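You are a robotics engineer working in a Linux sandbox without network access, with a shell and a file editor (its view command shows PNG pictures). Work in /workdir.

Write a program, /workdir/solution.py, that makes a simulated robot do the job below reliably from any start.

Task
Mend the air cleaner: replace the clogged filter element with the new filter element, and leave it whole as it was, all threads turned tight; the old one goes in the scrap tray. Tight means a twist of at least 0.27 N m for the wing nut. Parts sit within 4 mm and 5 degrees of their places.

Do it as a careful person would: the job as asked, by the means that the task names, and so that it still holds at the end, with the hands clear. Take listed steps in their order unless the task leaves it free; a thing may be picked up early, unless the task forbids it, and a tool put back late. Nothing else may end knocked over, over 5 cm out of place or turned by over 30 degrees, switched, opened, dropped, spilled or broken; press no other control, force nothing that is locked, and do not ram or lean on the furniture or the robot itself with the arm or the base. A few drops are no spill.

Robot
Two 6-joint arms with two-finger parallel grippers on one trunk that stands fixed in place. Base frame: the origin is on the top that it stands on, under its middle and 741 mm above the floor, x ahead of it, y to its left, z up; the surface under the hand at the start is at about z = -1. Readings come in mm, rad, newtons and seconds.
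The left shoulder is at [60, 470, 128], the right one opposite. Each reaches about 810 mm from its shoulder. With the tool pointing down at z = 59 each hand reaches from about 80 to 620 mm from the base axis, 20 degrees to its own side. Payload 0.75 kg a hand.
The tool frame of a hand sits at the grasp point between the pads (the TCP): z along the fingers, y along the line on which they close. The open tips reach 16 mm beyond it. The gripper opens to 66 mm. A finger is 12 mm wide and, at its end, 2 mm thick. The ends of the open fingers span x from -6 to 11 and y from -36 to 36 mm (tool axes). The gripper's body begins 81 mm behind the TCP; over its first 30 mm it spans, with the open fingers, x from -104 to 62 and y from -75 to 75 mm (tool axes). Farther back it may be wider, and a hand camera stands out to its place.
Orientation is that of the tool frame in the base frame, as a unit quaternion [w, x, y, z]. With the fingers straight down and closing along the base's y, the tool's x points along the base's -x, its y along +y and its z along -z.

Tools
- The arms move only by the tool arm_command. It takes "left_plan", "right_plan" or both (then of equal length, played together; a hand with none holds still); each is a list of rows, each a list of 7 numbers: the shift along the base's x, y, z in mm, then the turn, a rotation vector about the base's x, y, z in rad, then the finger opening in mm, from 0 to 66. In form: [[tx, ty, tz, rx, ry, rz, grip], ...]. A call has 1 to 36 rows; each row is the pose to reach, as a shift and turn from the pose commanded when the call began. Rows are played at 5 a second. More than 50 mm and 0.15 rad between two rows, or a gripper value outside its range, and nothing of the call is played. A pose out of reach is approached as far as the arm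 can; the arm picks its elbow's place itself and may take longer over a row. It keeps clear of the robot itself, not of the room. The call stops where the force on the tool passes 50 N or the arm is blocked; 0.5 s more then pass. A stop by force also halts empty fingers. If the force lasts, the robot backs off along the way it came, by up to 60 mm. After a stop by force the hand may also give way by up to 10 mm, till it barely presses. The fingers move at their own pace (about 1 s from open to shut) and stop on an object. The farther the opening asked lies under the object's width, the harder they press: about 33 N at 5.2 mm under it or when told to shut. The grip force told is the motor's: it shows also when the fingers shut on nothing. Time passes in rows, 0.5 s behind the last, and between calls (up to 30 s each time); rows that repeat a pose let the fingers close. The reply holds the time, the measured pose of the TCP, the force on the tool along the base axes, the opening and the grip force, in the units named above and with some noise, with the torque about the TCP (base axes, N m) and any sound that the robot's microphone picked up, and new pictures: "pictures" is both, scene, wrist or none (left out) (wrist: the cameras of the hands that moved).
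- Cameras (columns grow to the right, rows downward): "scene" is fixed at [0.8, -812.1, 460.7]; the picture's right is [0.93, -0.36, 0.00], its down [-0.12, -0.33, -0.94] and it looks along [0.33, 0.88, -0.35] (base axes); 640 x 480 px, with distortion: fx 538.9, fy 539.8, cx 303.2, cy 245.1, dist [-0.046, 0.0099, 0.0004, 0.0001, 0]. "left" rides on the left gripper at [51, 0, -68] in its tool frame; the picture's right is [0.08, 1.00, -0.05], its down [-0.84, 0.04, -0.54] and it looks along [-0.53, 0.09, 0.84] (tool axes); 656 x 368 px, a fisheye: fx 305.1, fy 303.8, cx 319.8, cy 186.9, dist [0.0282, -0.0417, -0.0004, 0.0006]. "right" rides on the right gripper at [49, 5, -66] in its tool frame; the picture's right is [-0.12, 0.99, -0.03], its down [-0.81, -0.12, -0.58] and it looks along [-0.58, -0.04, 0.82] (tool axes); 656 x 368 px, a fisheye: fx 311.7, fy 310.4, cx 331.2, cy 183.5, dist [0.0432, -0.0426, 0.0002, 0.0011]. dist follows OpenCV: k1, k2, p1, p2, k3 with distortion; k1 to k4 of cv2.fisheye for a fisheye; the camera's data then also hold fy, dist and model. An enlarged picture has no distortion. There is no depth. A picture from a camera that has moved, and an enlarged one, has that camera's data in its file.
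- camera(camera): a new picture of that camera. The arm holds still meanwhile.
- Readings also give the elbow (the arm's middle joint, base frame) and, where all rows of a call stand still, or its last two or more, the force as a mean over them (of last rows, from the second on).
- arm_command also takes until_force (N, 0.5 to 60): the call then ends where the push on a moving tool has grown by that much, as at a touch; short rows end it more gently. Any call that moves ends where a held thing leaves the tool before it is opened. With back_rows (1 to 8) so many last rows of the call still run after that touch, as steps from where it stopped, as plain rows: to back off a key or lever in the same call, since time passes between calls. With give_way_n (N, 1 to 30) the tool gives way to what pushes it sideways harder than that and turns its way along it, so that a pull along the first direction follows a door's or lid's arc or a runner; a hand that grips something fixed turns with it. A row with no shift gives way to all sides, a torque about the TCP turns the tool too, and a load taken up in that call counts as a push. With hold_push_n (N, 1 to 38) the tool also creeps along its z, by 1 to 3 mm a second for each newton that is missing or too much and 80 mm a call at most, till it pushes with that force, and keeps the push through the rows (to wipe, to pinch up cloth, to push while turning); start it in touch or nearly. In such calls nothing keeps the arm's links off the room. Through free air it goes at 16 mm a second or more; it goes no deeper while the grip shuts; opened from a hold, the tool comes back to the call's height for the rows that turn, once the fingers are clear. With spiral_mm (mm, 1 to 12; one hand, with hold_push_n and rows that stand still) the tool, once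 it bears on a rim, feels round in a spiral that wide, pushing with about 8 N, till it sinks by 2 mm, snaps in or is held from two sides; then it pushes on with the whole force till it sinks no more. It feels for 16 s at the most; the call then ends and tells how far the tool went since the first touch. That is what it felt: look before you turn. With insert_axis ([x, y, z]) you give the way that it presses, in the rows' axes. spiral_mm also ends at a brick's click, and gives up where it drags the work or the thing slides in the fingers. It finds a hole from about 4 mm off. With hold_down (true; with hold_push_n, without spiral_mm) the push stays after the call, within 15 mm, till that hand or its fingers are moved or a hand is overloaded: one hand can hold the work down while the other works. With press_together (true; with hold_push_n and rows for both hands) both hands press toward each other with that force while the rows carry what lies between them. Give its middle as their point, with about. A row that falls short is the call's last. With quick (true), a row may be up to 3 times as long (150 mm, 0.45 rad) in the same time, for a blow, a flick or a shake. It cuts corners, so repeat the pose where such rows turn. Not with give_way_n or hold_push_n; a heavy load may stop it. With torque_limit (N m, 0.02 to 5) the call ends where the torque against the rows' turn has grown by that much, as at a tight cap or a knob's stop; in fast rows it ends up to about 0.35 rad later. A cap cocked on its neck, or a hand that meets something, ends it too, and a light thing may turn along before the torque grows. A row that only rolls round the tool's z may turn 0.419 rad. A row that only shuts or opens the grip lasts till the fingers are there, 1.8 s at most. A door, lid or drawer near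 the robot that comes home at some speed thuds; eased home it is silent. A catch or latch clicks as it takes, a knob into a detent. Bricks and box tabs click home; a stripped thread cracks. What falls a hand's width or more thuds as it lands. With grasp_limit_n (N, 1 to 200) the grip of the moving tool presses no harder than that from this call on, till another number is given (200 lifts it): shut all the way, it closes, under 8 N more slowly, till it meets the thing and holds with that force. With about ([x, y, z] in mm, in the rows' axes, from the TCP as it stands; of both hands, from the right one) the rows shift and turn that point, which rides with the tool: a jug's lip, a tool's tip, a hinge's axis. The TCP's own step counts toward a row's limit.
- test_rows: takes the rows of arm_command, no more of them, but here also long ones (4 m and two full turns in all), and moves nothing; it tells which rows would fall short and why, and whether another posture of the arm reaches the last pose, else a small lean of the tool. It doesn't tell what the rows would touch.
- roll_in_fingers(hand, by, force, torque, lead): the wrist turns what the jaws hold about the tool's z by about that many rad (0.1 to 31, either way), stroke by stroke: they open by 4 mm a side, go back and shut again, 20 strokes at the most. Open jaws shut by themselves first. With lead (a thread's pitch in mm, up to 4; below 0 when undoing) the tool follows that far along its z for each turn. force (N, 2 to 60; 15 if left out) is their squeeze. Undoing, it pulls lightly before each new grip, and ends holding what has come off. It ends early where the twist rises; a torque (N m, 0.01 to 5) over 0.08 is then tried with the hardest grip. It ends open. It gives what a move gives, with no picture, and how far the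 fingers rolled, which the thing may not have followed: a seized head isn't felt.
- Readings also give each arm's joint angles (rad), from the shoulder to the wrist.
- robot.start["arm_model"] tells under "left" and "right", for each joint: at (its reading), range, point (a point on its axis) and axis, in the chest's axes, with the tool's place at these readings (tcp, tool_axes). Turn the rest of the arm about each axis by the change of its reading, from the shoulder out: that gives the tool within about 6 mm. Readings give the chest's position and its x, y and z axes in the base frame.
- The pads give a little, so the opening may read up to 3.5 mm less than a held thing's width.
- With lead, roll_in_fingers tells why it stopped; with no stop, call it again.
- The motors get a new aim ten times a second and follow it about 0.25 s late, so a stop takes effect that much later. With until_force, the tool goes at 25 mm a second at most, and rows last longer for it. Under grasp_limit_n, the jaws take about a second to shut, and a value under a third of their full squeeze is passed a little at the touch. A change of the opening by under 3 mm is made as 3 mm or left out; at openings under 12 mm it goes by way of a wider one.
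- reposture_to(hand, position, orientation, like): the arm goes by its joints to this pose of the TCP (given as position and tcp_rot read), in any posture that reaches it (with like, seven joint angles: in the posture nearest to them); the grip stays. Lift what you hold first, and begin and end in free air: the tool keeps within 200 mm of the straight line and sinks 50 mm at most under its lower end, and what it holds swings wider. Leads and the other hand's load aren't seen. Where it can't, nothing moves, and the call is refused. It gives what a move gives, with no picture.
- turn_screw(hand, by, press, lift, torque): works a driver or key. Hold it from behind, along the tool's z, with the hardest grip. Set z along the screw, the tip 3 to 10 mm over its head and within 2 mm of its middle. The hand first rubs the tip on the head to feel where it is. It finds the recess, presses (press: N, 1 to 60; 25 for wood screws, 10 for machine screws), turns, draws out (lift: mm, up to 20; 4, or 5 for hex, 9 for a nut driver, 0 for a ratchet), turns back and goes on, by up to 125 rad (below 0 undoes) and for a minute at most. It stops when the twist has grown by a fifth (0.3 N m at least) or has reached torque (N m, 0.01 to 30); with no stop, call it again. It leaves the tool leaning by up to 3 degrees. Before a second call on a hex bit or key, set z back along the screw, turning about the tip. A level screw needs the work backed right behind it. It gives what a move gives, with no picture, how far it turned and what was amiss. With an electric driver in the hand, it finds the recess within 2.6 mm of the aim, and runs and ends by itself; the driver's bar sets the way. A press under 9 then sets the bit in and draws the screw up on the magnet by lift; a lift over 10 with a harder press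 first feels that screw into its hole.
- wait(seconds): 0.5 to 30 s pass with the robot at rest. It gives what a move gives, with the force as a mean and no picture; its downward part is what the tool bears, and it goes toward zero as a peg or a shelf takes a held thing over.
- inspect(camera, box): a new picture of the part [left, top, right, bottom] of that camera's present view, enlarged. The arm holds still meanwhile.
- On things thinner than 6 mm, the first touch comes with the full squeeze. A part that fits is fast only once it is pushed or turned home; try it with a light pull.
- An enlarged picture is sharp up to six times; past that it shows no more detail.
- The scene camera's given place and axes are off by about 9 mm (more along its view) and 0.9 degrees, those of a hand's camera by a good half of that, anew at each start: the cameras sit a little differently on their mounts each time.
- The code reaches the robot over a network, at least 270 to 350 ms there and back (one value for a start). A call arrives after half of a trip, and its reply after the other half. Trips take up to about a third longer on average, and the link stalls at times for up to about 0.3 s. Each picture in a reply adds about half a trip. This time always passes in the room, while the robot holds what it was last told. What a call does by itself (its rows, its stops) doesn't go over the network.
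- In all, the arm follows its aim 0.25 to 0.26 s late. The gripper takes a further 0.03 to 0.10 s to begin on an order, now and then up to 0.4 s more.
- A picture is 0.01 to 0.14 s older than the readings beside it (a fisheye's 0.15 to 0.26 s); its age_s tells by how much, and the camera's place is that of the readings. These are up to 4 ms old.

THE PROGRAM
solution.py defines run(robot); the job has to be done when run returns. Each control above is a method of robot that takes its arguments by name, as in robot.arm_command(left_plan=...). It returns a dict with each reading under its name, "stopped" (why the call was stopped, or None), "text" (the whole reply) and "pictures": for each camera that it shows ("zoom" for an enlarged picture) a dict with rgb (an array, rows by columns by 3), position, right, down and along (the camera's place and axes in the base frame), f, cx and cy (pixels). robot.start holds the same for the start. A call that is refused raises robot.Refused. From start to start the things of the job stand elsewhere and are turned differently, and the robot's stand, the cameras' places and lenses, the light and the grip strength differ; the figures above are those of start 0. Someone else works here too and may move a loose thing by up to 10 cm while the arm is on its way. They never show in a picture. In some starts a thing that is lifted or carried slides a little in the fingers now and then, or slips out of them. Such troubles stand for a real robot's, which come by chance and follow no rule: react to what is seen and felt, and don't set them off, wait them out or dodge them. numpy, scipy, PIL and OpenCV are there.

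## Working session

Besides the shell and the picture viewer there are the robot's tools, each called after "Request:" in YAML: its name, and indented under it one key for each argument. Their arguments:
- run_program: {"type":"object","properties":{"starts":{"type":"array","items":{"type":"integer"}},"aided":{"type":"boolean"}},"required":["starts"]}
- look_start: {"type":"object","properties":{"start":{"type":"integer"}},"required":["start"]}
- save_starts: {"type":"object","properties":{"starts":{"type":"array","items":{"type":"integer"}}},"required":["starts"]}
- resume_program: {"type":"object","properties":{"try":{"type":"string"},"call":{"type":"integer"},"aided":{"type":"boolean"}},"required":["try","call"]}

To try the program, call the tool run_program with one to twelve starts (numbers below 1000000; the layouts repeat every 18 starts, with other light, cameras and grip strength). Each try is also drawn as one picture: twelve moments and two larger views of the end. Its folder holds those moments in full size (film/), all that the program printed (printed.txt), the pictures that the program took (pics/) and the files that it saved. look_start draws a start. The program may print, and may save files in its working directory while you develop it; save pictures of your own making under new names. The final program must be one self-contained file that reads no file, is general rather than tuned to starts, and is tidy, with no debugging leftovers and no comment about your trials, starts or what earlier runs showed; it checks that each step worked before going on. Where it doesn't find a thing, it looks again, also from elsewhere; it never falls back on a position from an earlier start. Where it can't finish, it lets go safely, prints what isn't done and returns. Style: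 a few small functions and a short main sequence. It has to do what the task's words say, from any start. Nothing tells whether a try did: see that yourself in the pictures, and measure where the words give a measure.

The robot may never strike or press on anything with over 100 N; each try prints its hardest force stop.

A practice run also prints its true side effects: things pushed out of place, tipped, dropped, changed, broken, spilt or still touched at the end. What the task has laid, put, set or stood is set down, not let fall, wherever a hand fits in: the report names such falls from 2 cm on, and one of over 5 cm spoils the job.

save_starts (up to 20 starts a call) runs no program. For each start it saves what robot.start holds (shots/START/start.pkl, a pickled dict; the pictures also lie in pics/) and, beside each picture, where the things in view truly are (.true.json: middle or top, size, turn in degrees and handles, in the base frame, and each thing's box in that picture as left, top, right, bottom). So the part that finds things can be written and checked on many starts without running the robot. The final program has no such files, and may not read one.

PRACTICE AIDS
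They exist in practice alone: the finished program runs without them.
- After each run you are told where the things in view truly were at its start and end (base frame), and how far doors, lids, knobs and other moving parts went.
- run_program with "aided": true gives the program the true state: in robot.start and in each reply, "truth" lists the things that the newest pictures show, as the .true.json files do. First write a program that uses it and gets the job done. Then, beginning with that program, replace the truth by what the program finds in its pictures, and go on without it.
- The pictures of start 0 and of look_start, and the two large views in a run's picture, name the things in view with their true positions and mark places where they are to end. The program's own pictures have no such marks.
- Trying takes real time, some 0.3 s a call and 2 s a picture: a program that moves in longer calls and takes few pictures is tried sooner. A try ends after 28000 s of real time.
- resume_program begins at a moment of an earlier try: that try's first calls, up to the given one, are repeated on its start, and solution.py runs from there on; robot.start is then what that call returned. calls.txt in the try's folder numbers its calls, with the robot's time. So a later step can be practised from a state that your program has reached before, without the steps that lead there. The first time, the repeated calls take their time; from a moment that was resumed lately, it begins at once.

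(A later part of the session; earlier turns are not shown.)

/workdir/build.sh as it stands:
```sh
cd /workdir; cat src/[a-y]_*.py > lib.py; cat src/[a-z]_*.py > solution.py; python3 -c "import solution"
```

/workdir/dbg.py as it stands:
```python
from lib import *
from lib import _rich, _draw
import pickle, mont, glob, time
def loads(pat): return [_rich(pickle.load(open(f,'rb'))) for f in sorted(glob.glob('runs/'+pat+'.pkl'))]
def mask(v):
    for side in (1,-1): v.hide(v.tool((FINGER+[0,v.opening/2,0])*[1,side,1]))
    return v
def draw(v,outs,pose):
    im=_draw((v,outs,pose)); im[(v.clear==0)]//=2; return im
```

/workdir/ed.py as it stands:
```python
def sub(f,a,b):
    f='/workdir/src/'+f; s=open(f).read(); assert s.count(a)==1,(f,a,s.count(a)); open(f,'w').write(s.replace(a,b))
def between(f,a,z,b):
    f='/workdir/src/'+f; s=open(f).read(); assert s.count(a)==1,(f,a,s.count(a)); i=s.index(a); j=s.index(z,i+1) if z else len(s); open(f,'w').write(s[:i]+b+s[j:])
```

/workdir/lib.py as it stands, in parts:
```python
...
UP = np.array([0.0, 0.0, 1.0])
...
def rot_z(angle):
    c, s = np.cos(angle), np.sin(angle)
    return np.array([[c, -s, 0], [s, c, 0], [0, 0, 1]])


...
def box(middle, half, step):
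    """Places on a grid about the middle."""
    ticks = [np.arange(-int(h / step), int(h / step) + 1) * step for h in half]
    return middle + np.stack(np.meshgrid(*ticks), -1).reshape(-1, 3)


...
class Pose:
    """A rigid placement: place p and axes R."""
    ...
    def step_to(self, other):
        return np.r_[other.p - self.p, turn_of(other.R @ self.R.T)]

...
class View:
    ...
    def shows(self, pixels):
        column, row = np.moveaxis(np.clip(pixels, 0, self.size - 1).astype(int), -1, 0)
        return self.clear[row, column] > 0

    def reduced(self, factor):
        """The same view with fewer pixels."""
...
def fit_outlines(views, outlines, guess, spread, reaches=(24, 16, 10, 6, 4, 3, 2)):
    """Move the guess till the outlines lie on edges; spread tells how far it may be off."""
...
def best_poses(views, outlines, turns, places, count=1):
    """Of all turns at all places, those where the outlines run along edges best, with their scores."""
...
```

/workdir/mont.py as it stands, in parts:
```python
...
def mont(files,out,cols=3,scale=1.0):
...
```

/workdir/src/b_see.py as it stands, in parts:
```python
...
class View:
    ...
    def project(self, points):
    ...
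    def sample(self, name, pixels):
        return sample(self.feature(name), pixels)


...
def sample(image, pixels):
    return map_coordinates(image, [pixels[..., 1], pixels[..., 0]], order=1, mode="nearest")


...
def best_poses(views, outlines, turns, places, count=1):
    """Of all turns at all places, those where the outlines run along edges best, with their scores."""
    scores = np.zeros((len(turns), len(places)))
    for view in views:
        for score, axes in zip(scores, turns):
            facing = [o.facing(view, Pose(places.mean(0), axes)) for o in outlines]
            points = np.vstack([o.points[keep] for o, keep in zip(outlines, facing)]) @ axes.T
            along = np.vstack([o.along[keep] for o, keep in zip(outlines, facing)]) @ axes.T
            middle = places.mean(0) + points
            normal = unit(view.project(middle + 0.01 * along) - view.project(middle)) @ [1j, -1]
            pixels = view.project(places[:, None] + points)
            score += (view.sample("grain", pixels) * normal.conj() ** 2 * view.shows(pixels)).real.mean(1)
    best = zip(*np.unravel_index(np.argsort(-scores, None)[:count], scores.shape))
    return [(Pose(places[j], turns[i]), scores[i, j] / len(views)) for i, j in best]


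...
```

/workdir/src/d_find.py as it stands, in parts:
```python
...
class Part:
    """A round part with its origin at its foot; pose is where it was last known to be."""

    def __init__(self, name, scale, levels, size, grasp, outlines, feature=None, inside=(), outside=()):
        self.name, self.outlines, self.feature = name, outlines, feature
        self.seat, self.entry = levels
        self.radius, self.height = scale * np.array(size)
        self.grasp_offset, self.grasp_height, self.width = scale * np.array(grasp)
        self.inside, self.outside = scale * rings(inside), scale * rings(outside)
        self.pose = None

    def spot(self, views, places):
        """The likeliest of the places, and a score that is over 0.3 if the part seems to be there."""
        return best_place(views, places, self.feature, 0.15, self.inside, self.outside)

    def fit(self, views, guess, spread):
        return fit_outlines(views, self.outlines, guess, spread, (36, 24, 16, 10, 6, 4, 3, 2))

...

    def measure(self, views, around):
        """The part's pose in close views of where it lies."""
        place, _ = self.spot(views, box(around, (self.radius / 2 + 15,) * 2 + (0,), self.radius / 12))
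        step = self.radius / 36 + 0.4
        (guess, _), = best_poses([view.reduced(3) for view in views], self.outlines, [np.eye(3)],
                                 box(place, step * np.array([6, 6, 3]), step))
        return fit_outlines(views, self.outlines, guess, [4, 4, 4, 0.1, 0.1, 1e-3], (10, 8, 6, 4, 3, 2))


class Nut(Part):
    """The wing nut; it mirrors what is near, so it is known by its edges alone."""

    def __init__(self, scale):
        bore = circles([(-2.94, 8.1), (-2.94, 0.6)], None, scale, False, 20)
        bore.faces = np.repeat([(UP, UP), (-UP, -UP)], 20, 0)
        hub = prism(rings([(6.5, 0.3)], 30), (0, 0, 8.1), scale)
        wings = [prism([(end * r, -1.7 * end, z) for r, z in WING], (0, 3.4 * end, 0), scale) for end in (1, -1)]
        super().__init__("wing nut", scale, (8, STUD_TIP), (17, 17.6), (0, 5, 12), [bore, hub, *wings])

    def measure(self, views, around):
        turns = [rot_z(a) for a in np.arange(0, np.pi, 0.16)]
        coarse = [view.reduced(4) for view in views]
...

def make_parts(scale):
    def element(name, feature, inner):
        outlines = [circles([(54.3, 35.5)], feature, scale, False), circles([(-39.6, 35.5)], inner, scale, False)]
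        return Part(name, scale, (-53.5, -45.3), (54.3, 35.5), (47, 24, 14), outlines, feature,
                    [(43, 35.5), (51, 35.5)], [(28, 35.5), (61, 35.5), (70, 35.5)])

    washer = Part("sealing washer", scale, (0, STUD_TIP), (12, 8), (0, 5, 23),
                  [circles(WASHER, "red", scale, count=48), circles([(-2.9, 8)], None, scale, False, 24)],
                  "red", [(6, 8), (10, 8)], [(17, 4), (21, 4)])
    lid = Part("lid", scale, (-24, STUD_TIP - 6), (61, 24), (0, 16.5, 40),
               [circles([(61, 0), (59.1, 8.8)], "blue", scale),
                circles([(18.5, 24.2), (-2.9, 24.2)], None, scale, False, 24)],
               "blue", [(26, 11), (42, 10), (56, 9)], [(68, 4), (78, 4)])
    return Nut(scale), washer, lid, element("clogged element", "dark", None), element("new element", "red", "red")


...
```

```bash
cd /workdir && python3 - <<'E'
from ed import *
between('d_find.py','    def fit(self, views','class Nut','''    def match(self, views, turns, middle, span, spread):
        """Try the outlines at these turns within the span of the middle, and refine the best."""
        step = self.radius / 40 + 0.4
        (guess, score), = best_poses([view.reduced(2.5) for view in views], self.outlines, turns,
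                                     box(middle, span, step))
        return fit_outlines(views, self.outlines, guess, spread, self.reaches).pose, score

    def measure_held(self, view, held):
        """The part's pose in the tool frame, from a view given in that frame, and how well it shows."""
        sway = 0.1 if self.radius > 30 else 0.01
        return self.match([view], [held.R], held.p, (9, 4, 0), [3, 1, 3, sway, sway, 1e-3])

    def measure(self, views, around):
        """The part's pose in close views of where it lies, and how well it shows."""
        place, colour = self.spot(views, box(around, (self.radius / 2 + 15,) * 2 + (0,), self.radius / 12))
        span = (self.radius / 6 + 2.5) * np.array([1, 1, 0.6])
        pose, score = self.match(views, [np.eye(3)], place, span, [4, 4, 4, 0.1, 0.1, 1e-3])
        return pose, score * (colour > 0.15)


''')
between('d_find.py','''    def measure(self, views, around):
        turns =''','def make_parts','''    def measure(self, views, around):
        turns = [rot_z(a) for a in np.arange(0, np.pi, 0.12)]
        roughs = best_poses([view.reduced(4) for view in views], self.outlines, turns, box(around, (12, 12, 3), 1.5), 4)
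        return max((self.match(views, [rot_z(a) @ rough.R for a in (-0.06, 0, 0.06)], rough.p, (1, 1, 2),
                               [1, 1, 1, 0.01, 0.01, 0.1]) for rough in roughs), key=lambda found: found[1])

    def measure_held(self, view, held):
        turns = [held.R @ rot_z(a) for a in np.arange(-0.6, 0.61, 0.05)]
        return self.match([view], turns, held.p, (6, 1.8, 0), [1.5, 1, 1.5, 0.01, 0.01, 0.1])


''')
sub('d_find.py','''last known to be."""
''','''last known to be."""

    reaches, least_score = (10, 8, 6, 4, 3, 2), 0.35
''')
sub('d_find.py','''edges alone."""
''','''edges alone."""

    reaches, least_score = (6, 4, 3, 2), 0.3
''')
E
sh build.sh; cat > t1.py <<'E'
from dbg import *
import sys
for f in sorted(glob.glob('runs/018*/dbg/*_measured*.pkl')+glob.glob('runs/018*/dbg/*_held*.pkl'),key=lambda f:(f.split('/')[-1][4:],f)):
    d=loads(f[5:-4])[0]; D=d['data']; kind,n=f.split('/')[-1][4:-4].split('_')[:2]
    p={p.name[:3]:p for p in make_parts(d['cell']['scale'])}[n[:3]]
    t=[t for k,t in d['truth'].items() if p.name.split()[0] in k][0]
    tp=np.r_[t['centre'][:2],t['foot_top_z'][0]]; t0=time.time()
    if kind=='held':
        h=D['keep']
        if n=='sealing' and abs(h.p[1])>2 and '_start5/dbg/1' in f: continue
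        pose,sc=p.measure_held(D['view'],h); w=D['view'].tool@pose
        print(f[9:-4],round(sc,2),pose.p,h.step_to(pose)*[1,1,1,57,57,57],round(np.degrees(w.tilt),1),t['tilt'],round(time.time()-t0,1))
    else:
        pose,sc=p.measure([D['view'],D['keep']],tp+[3,2,0])
        _,bad=p.measure([D['view'],D['keep']],tp+[p.radius*1.3+20,0,0])
        print(f[9:-4],round(sc,2),round(bad,2),pose.p-tp,round(np.degrees(pose.tilt),1),round(time.time()-t0,1))
E
python3 t1.py | sed 's/  */ /g'
```

```text
start16/dbg/081_held_clogged_element 0.34 [16.92 55.17 43.02] [-1.67 -1.89 -0.5 0.38 0.23 0. ] 7.1 7 0.0
start16/dbg/083_held_clogged_element 0.43 [17.57 58.9 44.31] [-0.59 1.69 1.17 0.23 -0.47 -0. ] 0.6 1 0.0
start5/dbg/067_held_clogged_element 0.45 [ 3.87 52.85 38.02] [-0.79 -1.68 -2.02 1.11 -0.36 -0. ] 0.7 0 0.0
start5/dbg/069_held_clogged_element 0.49 [ 3.74 55.6 39.22] [-0.47 1.28 -0.02 0.24 -0.95 -0. ] 1.2 1 0.0
start7/dbg/081_held_clogged_element 0.41 [ 16.39 -58.11 42.12] [ 0.44 -0.4 0.05 0.24 0.27 0. ] 7.7 7 0.0
start7/dbg/083_held_clogged_element 0.44 [ 16.14 -58.13 42.08] [-0.2 -0.03 -0.03 -0.01 -0.11 -0. ] 0.3 0 0.0
start16/dbg/075_held_lid 0.61 [ 2.73 0.35 32.24] [-0.97 -0.27 0.79 -0.15 -0.1 0. ] 0.6 1 0.0
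start16/dbg/076_held_lid 0.63 [ 2.54 0.2 33.61] [-0.19 -0.14 1.36 0.31 0.14 -0. ] 0.6 1 0.0
start16/dbg/095_held_lid 0.62 [ 2.8 0.2 33.59] [-0.89 0.09 1.14 -0.02 0.21 0. ] 0.4 0 0.0
start16/dbg/096_held_lid 0.6 [ 2.75 0.21 33.57] [-0.05 -0.01 -0. -0.1 0.01 0. ] 0.3 1 0.0
start16/dbg/098_held_lid 0.52 [ 2.78 0.24 33.55] [ 0.03 0.03 -0.01 0.03 0.2 -0. ] 0.2 0 0.0
start5/dbg/062_held_lid 0.51 [ 9.11 0.14 30.88] [ 0.18 -0.07 0.26 0.02 -1. -0. ] 0.5 0 0.0
start5/dbg/063_held_lid 0.59 [ 8.99 0.08 30.75] [-0.12 -0.06 -0.13 -0.29 -0.06 -0. ] 0.3 1 0.0
start5/dbg/082_held_lid 0.63 [ 8.55 0. 30.57] [ 0.07 0.22 -0.41 0.07 -0.49 -0. ] 0.3 1 0.0
start5/dbg/083_held_lid 0.54 [ 8.89 0.05 30.86] [ 0.35 0.05 0.29 0.05 -0.4 0. ] 2.0 1 0.0
start5/dbg/085_held_lid 0.55 [ 8.8 0. 30.75] [-0.12 -0.04 -0.12 -0.11 0.12 -0. ] 0.1 1 0.0
start5/dbg/087_held_lid 0.57 [ 8.85 0.05 30.82] [-0.15 0.08 -0.03 0.1 0.19 0. ] 1.6 1 0.0
start5/dbg/089_held_lid 0.51 [ 8.45 0.04 30.58] [-0.41 -0.01 -0.25 -0.17 -0.45 -0. ] 0.6 0 0.0
start7/dbg/076_held_lid 0.62 [ 3.85 -0.18 31.2 ] [ 0.14 0.46 0.96 -0.12 -0.3 0. ] 0.2 1 0.0
start7/dbg/077_held_lid 0.58 [ 3.97 -0.13 31.78] [ 0.13 0.04 0.58 0.04 -0.02 0. ] 0.4 1 0.0
start16/dbg/087_held_new_element 0.57 [ 2.24 57.17 40.31] [-2.01 -0.65 -0.58 0.84 -1.32 0. ] 1.4 0 0.0
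start16/dbg/088_held_new_element 0.55 [ 2.24 57.09 40.31] [-0.51 -0.91 -1.21 0.86 -0.28 -0. ] 0.9 1 0.0
start16/dbg/090_held_new_element 0.57 [ 1.78 57.11 40.12] [-0.93 -0.93 -1.37 0.69 -0.83 0. ] 1.2 0 0.0
start5/dbg/073_held_new_element 0.57 [ 4.96 -55.23 38.19] [ 1.36 -1.54 -0.9 0.01 -1.32 0. ] 1.7 0 0.0
start5/dbg/074_held_new_element 0.53 [ 4.48 -50.4 34.84] [-0.21 3.47 -2.14 -0.42 0.91 0. ] 8.0 8 0.0
start5/dbg/077_held_new_element 0.54 [ 3.63 -50.63 35.9 ] [-0.91 3.67 -1.4 -0.88 0.32 0. ] 0.4 0 0.0
start16/dbg/070_held_sealing_washer 0.51 [ 2.92 0.4 17.9 ] [-0.51 -0.2 0.69 -0.02 -0.02 0. ] 1.1 0 0.0
start16/dbg/071_held_sealing_washer 0.54 [ 2.18 0.11 18.92] [ 0. -0.03 -0.12 -0.04 -0.14 -0. ] 0.2 4 0.0
start16/dbg/103_held_sealing_washer 0.5 [ 2.34 0.19 18.26] [-0.54 -0.02 0.65 -0.06 -0.06 0. ] 2.0 1 0.0
start16/dbg/104_held_sealing_washer 0.54 [ 1.78 0.14 19.15] [ 0.02 -0.01 0.06 -0.04 -0.09 -0. ] 0.2 5 0.0
start16/dbg/106_held_sealing_washer 0.58 [ 1.59 0.13 18.45] [-0.11 -0.02 -0.77 -0.03 -0.04 -0. ] 0.4 0 0.0
start5/dbg/057_held_sealing_washer 0.51 [ 4.07 -0.32 18.04] [-0.12 -0.44 -0.91 -0.02 -0.06 0. ] 1.0 0 0.0
start5/dbg/058_held_sealing_washer 0.52 [ 2.52 0.09 20.21] [-0.02 -0. 0.02 0.03 -0.05 -0. ] 0.1 5 0.0
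start5/dbg/094_held_sealing_washer 0.57 [ 4.88 0.04 18.89] [-1.53 3.75 -0.42 -0.01 -0.09 -0. ] 2.5 1 0.0
start5/dbg/095_held_sealing_washer 0.54 [ 5.2 -0.2 18.33] [-1.21 3.51 -0.98 0.01 -0.08 -0. ] 0.4 2 0.0
start5/dbg/097_held_sealing_washer 0.54 [ 4.88 0.05 18.84] [-1.53 3.76 -0.47 0.01 -0.1 -0. ] 1.1 1 0.0
start5/dbg/099_held_sealing_washer 0.56 [ 5.19 -0.2 18.26] [-1.23 3.5 -1.05 0.02 -0.08 -0. ] 0.3 2 0.0
start7/dbg/071_held_sealing_washer 0.58 [ 4.53 0.09 18.6 ] [-0.06 -0.16 -0.23 -0.04 -0.06 0. ] 0.3 1 0.0
start7/dbg/072_held_sealing_washer 0.58 [ 3.65 -0.16 19.8 ] [-0.11 -0.01 0.14 -0.01 -0.11 0. ] 0.3 5 0.0
start13/dbg/056_held_wing_nut 0.34 [ 3.79 -0.2 17.35] [-0.32 0.12 0.65 0.23 -0.02 -0.94] 0.2 0 0.0
start13/dbg/061_held_wing_nut 0.26 [ 3.43 -0.21 17.89] [ 0.45 0.04 -0.99 -0.01 -0. 0.24] 0.1 0 0.0
start16/dbg/061_held_wing_nut 0.33 [ 0.62 -1.29 16.8 ] [-1.88 -0.97 -0.19 0.08 -0.11 -9.09] 0.2 1 0.0
start16/dbg/066_held_wing_nut 0.23 [-6.67 -1.72 23.22] [ 0.52 -0.96 0.21 -13.03 0.05 32.34] 0.3 24 0.0
start5/dbg/048_held_wing_nut 0.44 [-2.5 1.11 20.69] [-5.44 0.81 0.11 0.2 0.03 1.21] 0.6 13 0.1
start5/dbg/053_held_wing_nut 0.26 [-5.24 0.6 22.79] [ 0.14 -0.1 -0.15 0.05 -0.02 0.58] 0.7 18 0.1
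start7/dbg/062_held_wing_nut 0.28 [ 4.65 -0.14 17.29] [ 0.61 -0.22 0.36 0.16 -0.09 0.1 ] 0.1 0 0.0
start7/dbg/067_held_wing_nut 0.22 [ 2.91 -0.22 16.88] [ 4.39 0.64 -0.2 -12.92 -0.12 24.28] 0.9 31 0.0
start16/dbg/078_measured_clogged_element 0.86 0.0 [3.08 2.33 3.91] 0.7 0.2
start5/dbg/065_measured_clogged_element 0.94 0.0 [-0.97 0.92 0.79] 1.4 0.2
start7/dbg/079_measured_clogged_element 0.88 0.0 [-0.06 3.59 4.48] 0.7 0.2
start16/dbg/073_measured_lid 0.88 0.0 [2.86 3.39 2.58] 0.2 0.2
start16/dbg/093_measured_lid 0.91 0.0 [1.2 2.7 2.96] 0.6 0.2
start16/dbg/100_measured_lid 0.89 0.0 [3.61 3.47 2.65] 0.4 0.2
start5/dbg/060_measured_lid 0.83 0.0 [-1.28 0.4 -0.09] 0.4 0.2
start5/dbg/080_measured_lid 0.94 0.0 [-2.06 0.75 -1.69] 0.3 0.2
start5/dbg/091_measured_lid 0.83 0.0 [-1.24 0.53 -0.21] 0.2 0.2
start7/dbg/074_measured_lid 0.87 0.0 [-0.29 5.1 3.05] 0.1 0.2
start13/dbg/021_measured_new_element 0.98 0.0 [ 4.83 -1.39 1.5 ] 0.3 0.2
start16/dbg/023_measured_new_element 0.98 0.0 [2.81 4.7 2.9 ] 0.4 0.2
start16/dbg/085_measured_new_element 0.98 0.0 [3.04 4.7 2.94] 0.5 0.2
start16/dbg/092_measured_new_element 0.98 0.0 [2.96 3.58 3.65] 0.3 0.2
start5/dbg/022_measured_new_element 0.98 0.0 [-0.03 0.3 -1.43] 0.3 0.2
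start5/dbg/071_measured_new_element 0.98 0.0 [-0.27 0.48 -1.3 ] 0.1 0.2
start5/dbg/079_measured_new_element 0.98 0.0 [-1.4 0.42 0.85] 0.3 0.2
start7/dbg/024_measured_new_element 0.99 0.0 [3.97 4.78 1.92] 0.3 0.2
start7/dbg/085_measured_new_element 0.99 0.0 [4.28 4.77 1.81] 0.1 0.2
start13/dbg/063_measured_sealing_washer 0.73 0.0 [ 4.11 -0.91 2.18] 1.2 0.2
start16/dbg/068_measured_sealing_washer 0.75 0.0 [3.17 3.38 2.85] 1.0 0.2
start16/dbg/101_measured_sealing_washer 0.79 0.0 [3. 4.48 2.15] 1.9 0.2
start16/dbg/108_measured_sealing_washer 0.75 0.0 [3.85 3.31 2.81] 1.0 0.2
start5/dbg/055_measured_sealing_washer 0.73 0.0 [-2.38 1.59 0.09] 1.3 0.2
start5/dbg/092_measured_sealing_washer 0.78 0.0 [-2.94 1.67 -1.67] 2.5 0.2
start7/dbg/069_measured_sealing_washer 0.74 0.0 [-0.27 5.11 3.2 ] 0.7 0.2Traceback (most recent call last):
  File "/workdir/t1.py", line 14, in <module>
    pose,sc=p.measure([D['view'],D['keep']],tp+[3,2,0])
            ~~~~~~~~~^^^^^^^^^^^^^^^^^^^^^^^^^^^^^^^^^^
  File "/workdir/lib.py", line 672, in measure
    return max((self.match(views, [rot_z(a) @ rough.R for a in (-0.06, 0, 0.06)], rough.p, (1, 1, 2),
                           [1, 1, 1, 0.01, 0.01, 0.1]) for rough in roughs), key=lambda found: found[1])
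  File "/workdir/lib.py", line 672, in <genexpr>
    return max((self.match(views, [rot_z(a) @ rough.R for a in (-0.06, 0, 0.06)], rough.p, (1, 1, 2),
                                              ^^^^^^^
AttributeError: 'tuple' object has no attribute 'R'
```

```bash
cd /workdir && python3 - <<'E'
from ed import *
sub('d_find.py','for rough in roughs','for rough, _ in roughs')
sub('d_find.py','(9, 4, 0), [3, 1, 3,','(9, 0, 0), [3, 0.5, 3,')
sub('d_find.py','(6, 1.8, 0)','(6, 1, 0)')
sub('b_see.py','''            score += (view.sample("grain", pixels) * normal.conj() ** 2 * view.shows(pixels)).real.mean(1)
''','''            shown = view.shows(pixels)
            agreement = (view.sample("grain", pixels) * normal.conj() ** 2).real * shown
            score += agreement.sum(1) / np.maximum(shown.sum(1), len(points) / 2)
''')
E
sh build.sh; sed -i "s/        pose,sc=p.measure_held/        h.p[1]=np.sign(h.p[1])*p.grasp_offset\n        pose,sc=p.measure_held/" t1.py; python3 t1.py | sed 's/  */ /g' | grep "held.*element\|nut"
```

```text
start16/dbg/081_held_clogged_element 0.57 [18.28 57.94 43.58] [-0.32 0.01 0.05 -0.19 0.14 -0. ] 7.4 7 0.1
start16/dbg/083_held_clogged_element 0.79 [18.26 58.02 43.91] [ 0.09 0.09 0.76 -0.17 0.17 -0. ] 0.4 1 0.0
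start5/dbg/067_held_clogged_element 0.81 [ 4.17 54.53 39.32] [-0.49 -0.26 -0.73 0.63 -0.49 -0. ] 0.8 0 0.0
start5/dbg/069_held_clogged_element 0.89 [ 3.75 54.9 38.81] [-0.47 0.11 -0.43 0.35 -0.79 -0. ] 1.1 1 0.0
start7/dbg/081_held_clogged_element 0.79 [ 16.39 -58.13 42.13] [ 0.44 -0.07 0.06 0.24 0.28 0. ] 7.7 7 0.0
start7/dbg/083_held_clogged_element 0.85 [ 16.16 -58.11 42.06] [-0.18 -0.05 -0.05 -0.01 -0.1 -0. ] 0.3 0 0.0
start16/dbg/087_held_new_element 0.96 [ 2.68 57.98 41.36] [-1.57 0.05 0.48 0.17 -1.04 0. ] 0.9 0 0.0
start16/dbg/088_held_new_element 0.95 [ 2.71 57.99 41.45] [-0.05 0.06 -0.07 0.17 -0.01 -0. ] 0.1 1 0.0
start16/dbg/090_held_new_element 0.98 [ 2.37 58.03 41.5 ] [-0.35 0.1 0.02 -0.31 -0.35 0. ] 0.8 0 0.0
start5/dbg/073_held_new_element 0.93 [ 5.07 -54.85 38.12] [ 1.47 -0.06 -0.97 0.14 -1.08 -0. ] 1.5 0 0.0
start5/dbg/074_held_new_element 0.85 [ 4.68 -54.91 37.89] [-0.01 -0.12 0.91 0.45 0.09 0. ] 8.9 8 0.0
start5/dbg/077_held_new_element 0.79 [ 3.6 -54.83 38.49] [-0.94 -0.04 1.19 -0.42 -0.75 0. ] 0.9 0 0.0
start13/dbg/056_held_wing_nut 0.44 [ 3.82 -0.19 17.31] [-0.29 -0.19 0.61 0.21 -0.05 -0.94] 0.2 0 0.1
start13/dbg/061_held_wing_nut 0.31 [ 3.43 -0.21 17.89] [ 0.44 -0.21 -0.98 -0.01 -0. 0.24] 0.1 0 0.1
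start16/dbg/061_held_wing_nut 0.38 [ 1.59 0.12 17.54] [-0.91 0.12 0.55 0.19 -0.02 -1.04] 0.4 1 0.1
start16/dbg/066_held_wing_nut 0.25 [-6.61 -0.21 23.31] [ 0.57 -0.21 0.3 -9.77 0.05 24.54] 0.3 24 0.1
start5/dbg/048_held_wing_nut 0.49 [-2.97 0.81 20.61] [-5.91 0.81 0.03 0.04 0.05 -0.01] 0.4 13 0.1
start5/dbg/053_held_wing_nut 0.3 [-5.2 0.61 22.75] [ 0.18 0.61 -0.19 0.06 -0.01 0.57] 0.8 18 0.1
start7/dbg/062_held_wing_nut 0.37 [ 4.98 0.11 16.74] [ 0.95 0.11 -0.19 -0.2 0.03 35.71] 0.0 0 0.1
start7/dbg/067_held_wing_nut 0.3 [-5.87 -0.65 18.01] [ -4.39 -0.65 0.92 -12.91 0.07 23.05] 0.5 31 0.1
start16/dbg/109_measured_wing_nut 0.34 0.12 [0.54 1.58 5. ] 0.1 4.4
```

```bash
cd /workdir && python3 - <<'E'
from ed import *
between('d_find.py','    def match(self','    def measure_held','''    def match(self, views, turns, middle, span, spread):
        """Try the outlines at these turns within the span of the middle; gives the best pose and its score."""
        places = box(middle, span, self.radius / 40 + 0.3)
        (guess, _), = best_poses([view.reduced(2) for view in views], self.outlines, turns, places)
        pose = fit_outlines(views, self.outlines, guess, spread, self.reaches).pose
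        return best_poses(views, self.outlines, [pose.R], pose.p[None])[0]

''')
sub('b_see.py','''    best = zip(*np.unravel_index(np.argsort(-scores, None)[:count], scores.shape))
    return [(Pose(places[j], turns[i]), scores[i, j] / len(views)) for i, j in best]
''','''    return [(Pose(places[scores[i].argmax()], turns[i]), scores[i].max() / len(views))
            for i in np.argsort(-scores.max(1))[:count]]
''')
sub('b_see.py','''"""Of all turns at all places, those where the outlines run along edges best, with their scores."""''','''"""The turns, each at its best place, where the outlines run along edges best, with their scores."""''')
sub('d_find.py','np.arange(-0.6, 0.61, 0.05)]','np.arange(-0.2, 0.21, 0.05)]')
sub('d_find.py','(6, 1, 0)','(7, 1, 0)')
E
sh build.sh; python3 t1.py | sed 's/  */ /g' | awk '{print $1,$2,$3}' | sed 's/start[0-9]*.dbg.[0-9]*_//' | awk '{if($1!=p)printf "\n%s",$1; p=$1; printf " %s",$2}'; echo; cat > t3.py <<'E'
from dbg import *
ims=[]
for pat in ['018_start16/dbg/109*']:
    d=loads(pat)[0]; D=d['data']; nut=make_parts(d['cell']['scale'])[0]
    t=d['truth']['wing nut']; tp=np.r_[t['centre'][:2],t['foot_top_z'][0]]
    vs=[D['view'],D['keep']]
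    pose,sc=nut.measure(vs,tp+[2,2,3]); print(pose.p-tp,sc,np.degrees(pose.yaw),t['yaw'])
    for v in vs:
        u=v.project(pose.p+UP*8).astype(int)
        for im in (v.rgb[...,::-1],draw(v,nut.outlines,pose)): ims.append(im[u[1]-140:u[1]+140,u[0]-160:u[0]+160])
mont.mont(ims,'/tmp/m.jpg',2,1.8)
E
python3 t3.py
```

```text
held_clogged_element 0.62 0.82 0.79 0.91 0.76 0.85
held_lid 0.66 0.64 0.61 0.66 0.55 0.65 0.69 0.72 0.65 0.7 0.65 0.61 0.71 0.66
held_new_element 0.98 0.96 0.98 0.96 0.9 0.9
held_sealing_washer 0.53 0.63 0.62 0.61 0.62 0.56 0.58 0.55 0.52 0.5 0.51 0.58 0.64
held_wing_nut 0.56 0.59 0.56 0.31 0.39 0.46 0.57 0.19
measured_clogged_element 0.86 0.9 0.9
measured_lid 0.77 0.82 0.78 0.65 0.84 0.68 0.78
measured_new_element 0.94 0.94 0.94 0.95 0.98 0.98 0.97 0.98 0.98
measured_sealing_washer 0.6 0.69 0.74 0.69 0.69 0.73 0.68
measured_wing_nut 0.44
[0.49 1.6  5.2 ] 0.45193477649745173 142.03146219048168 -38.0
```

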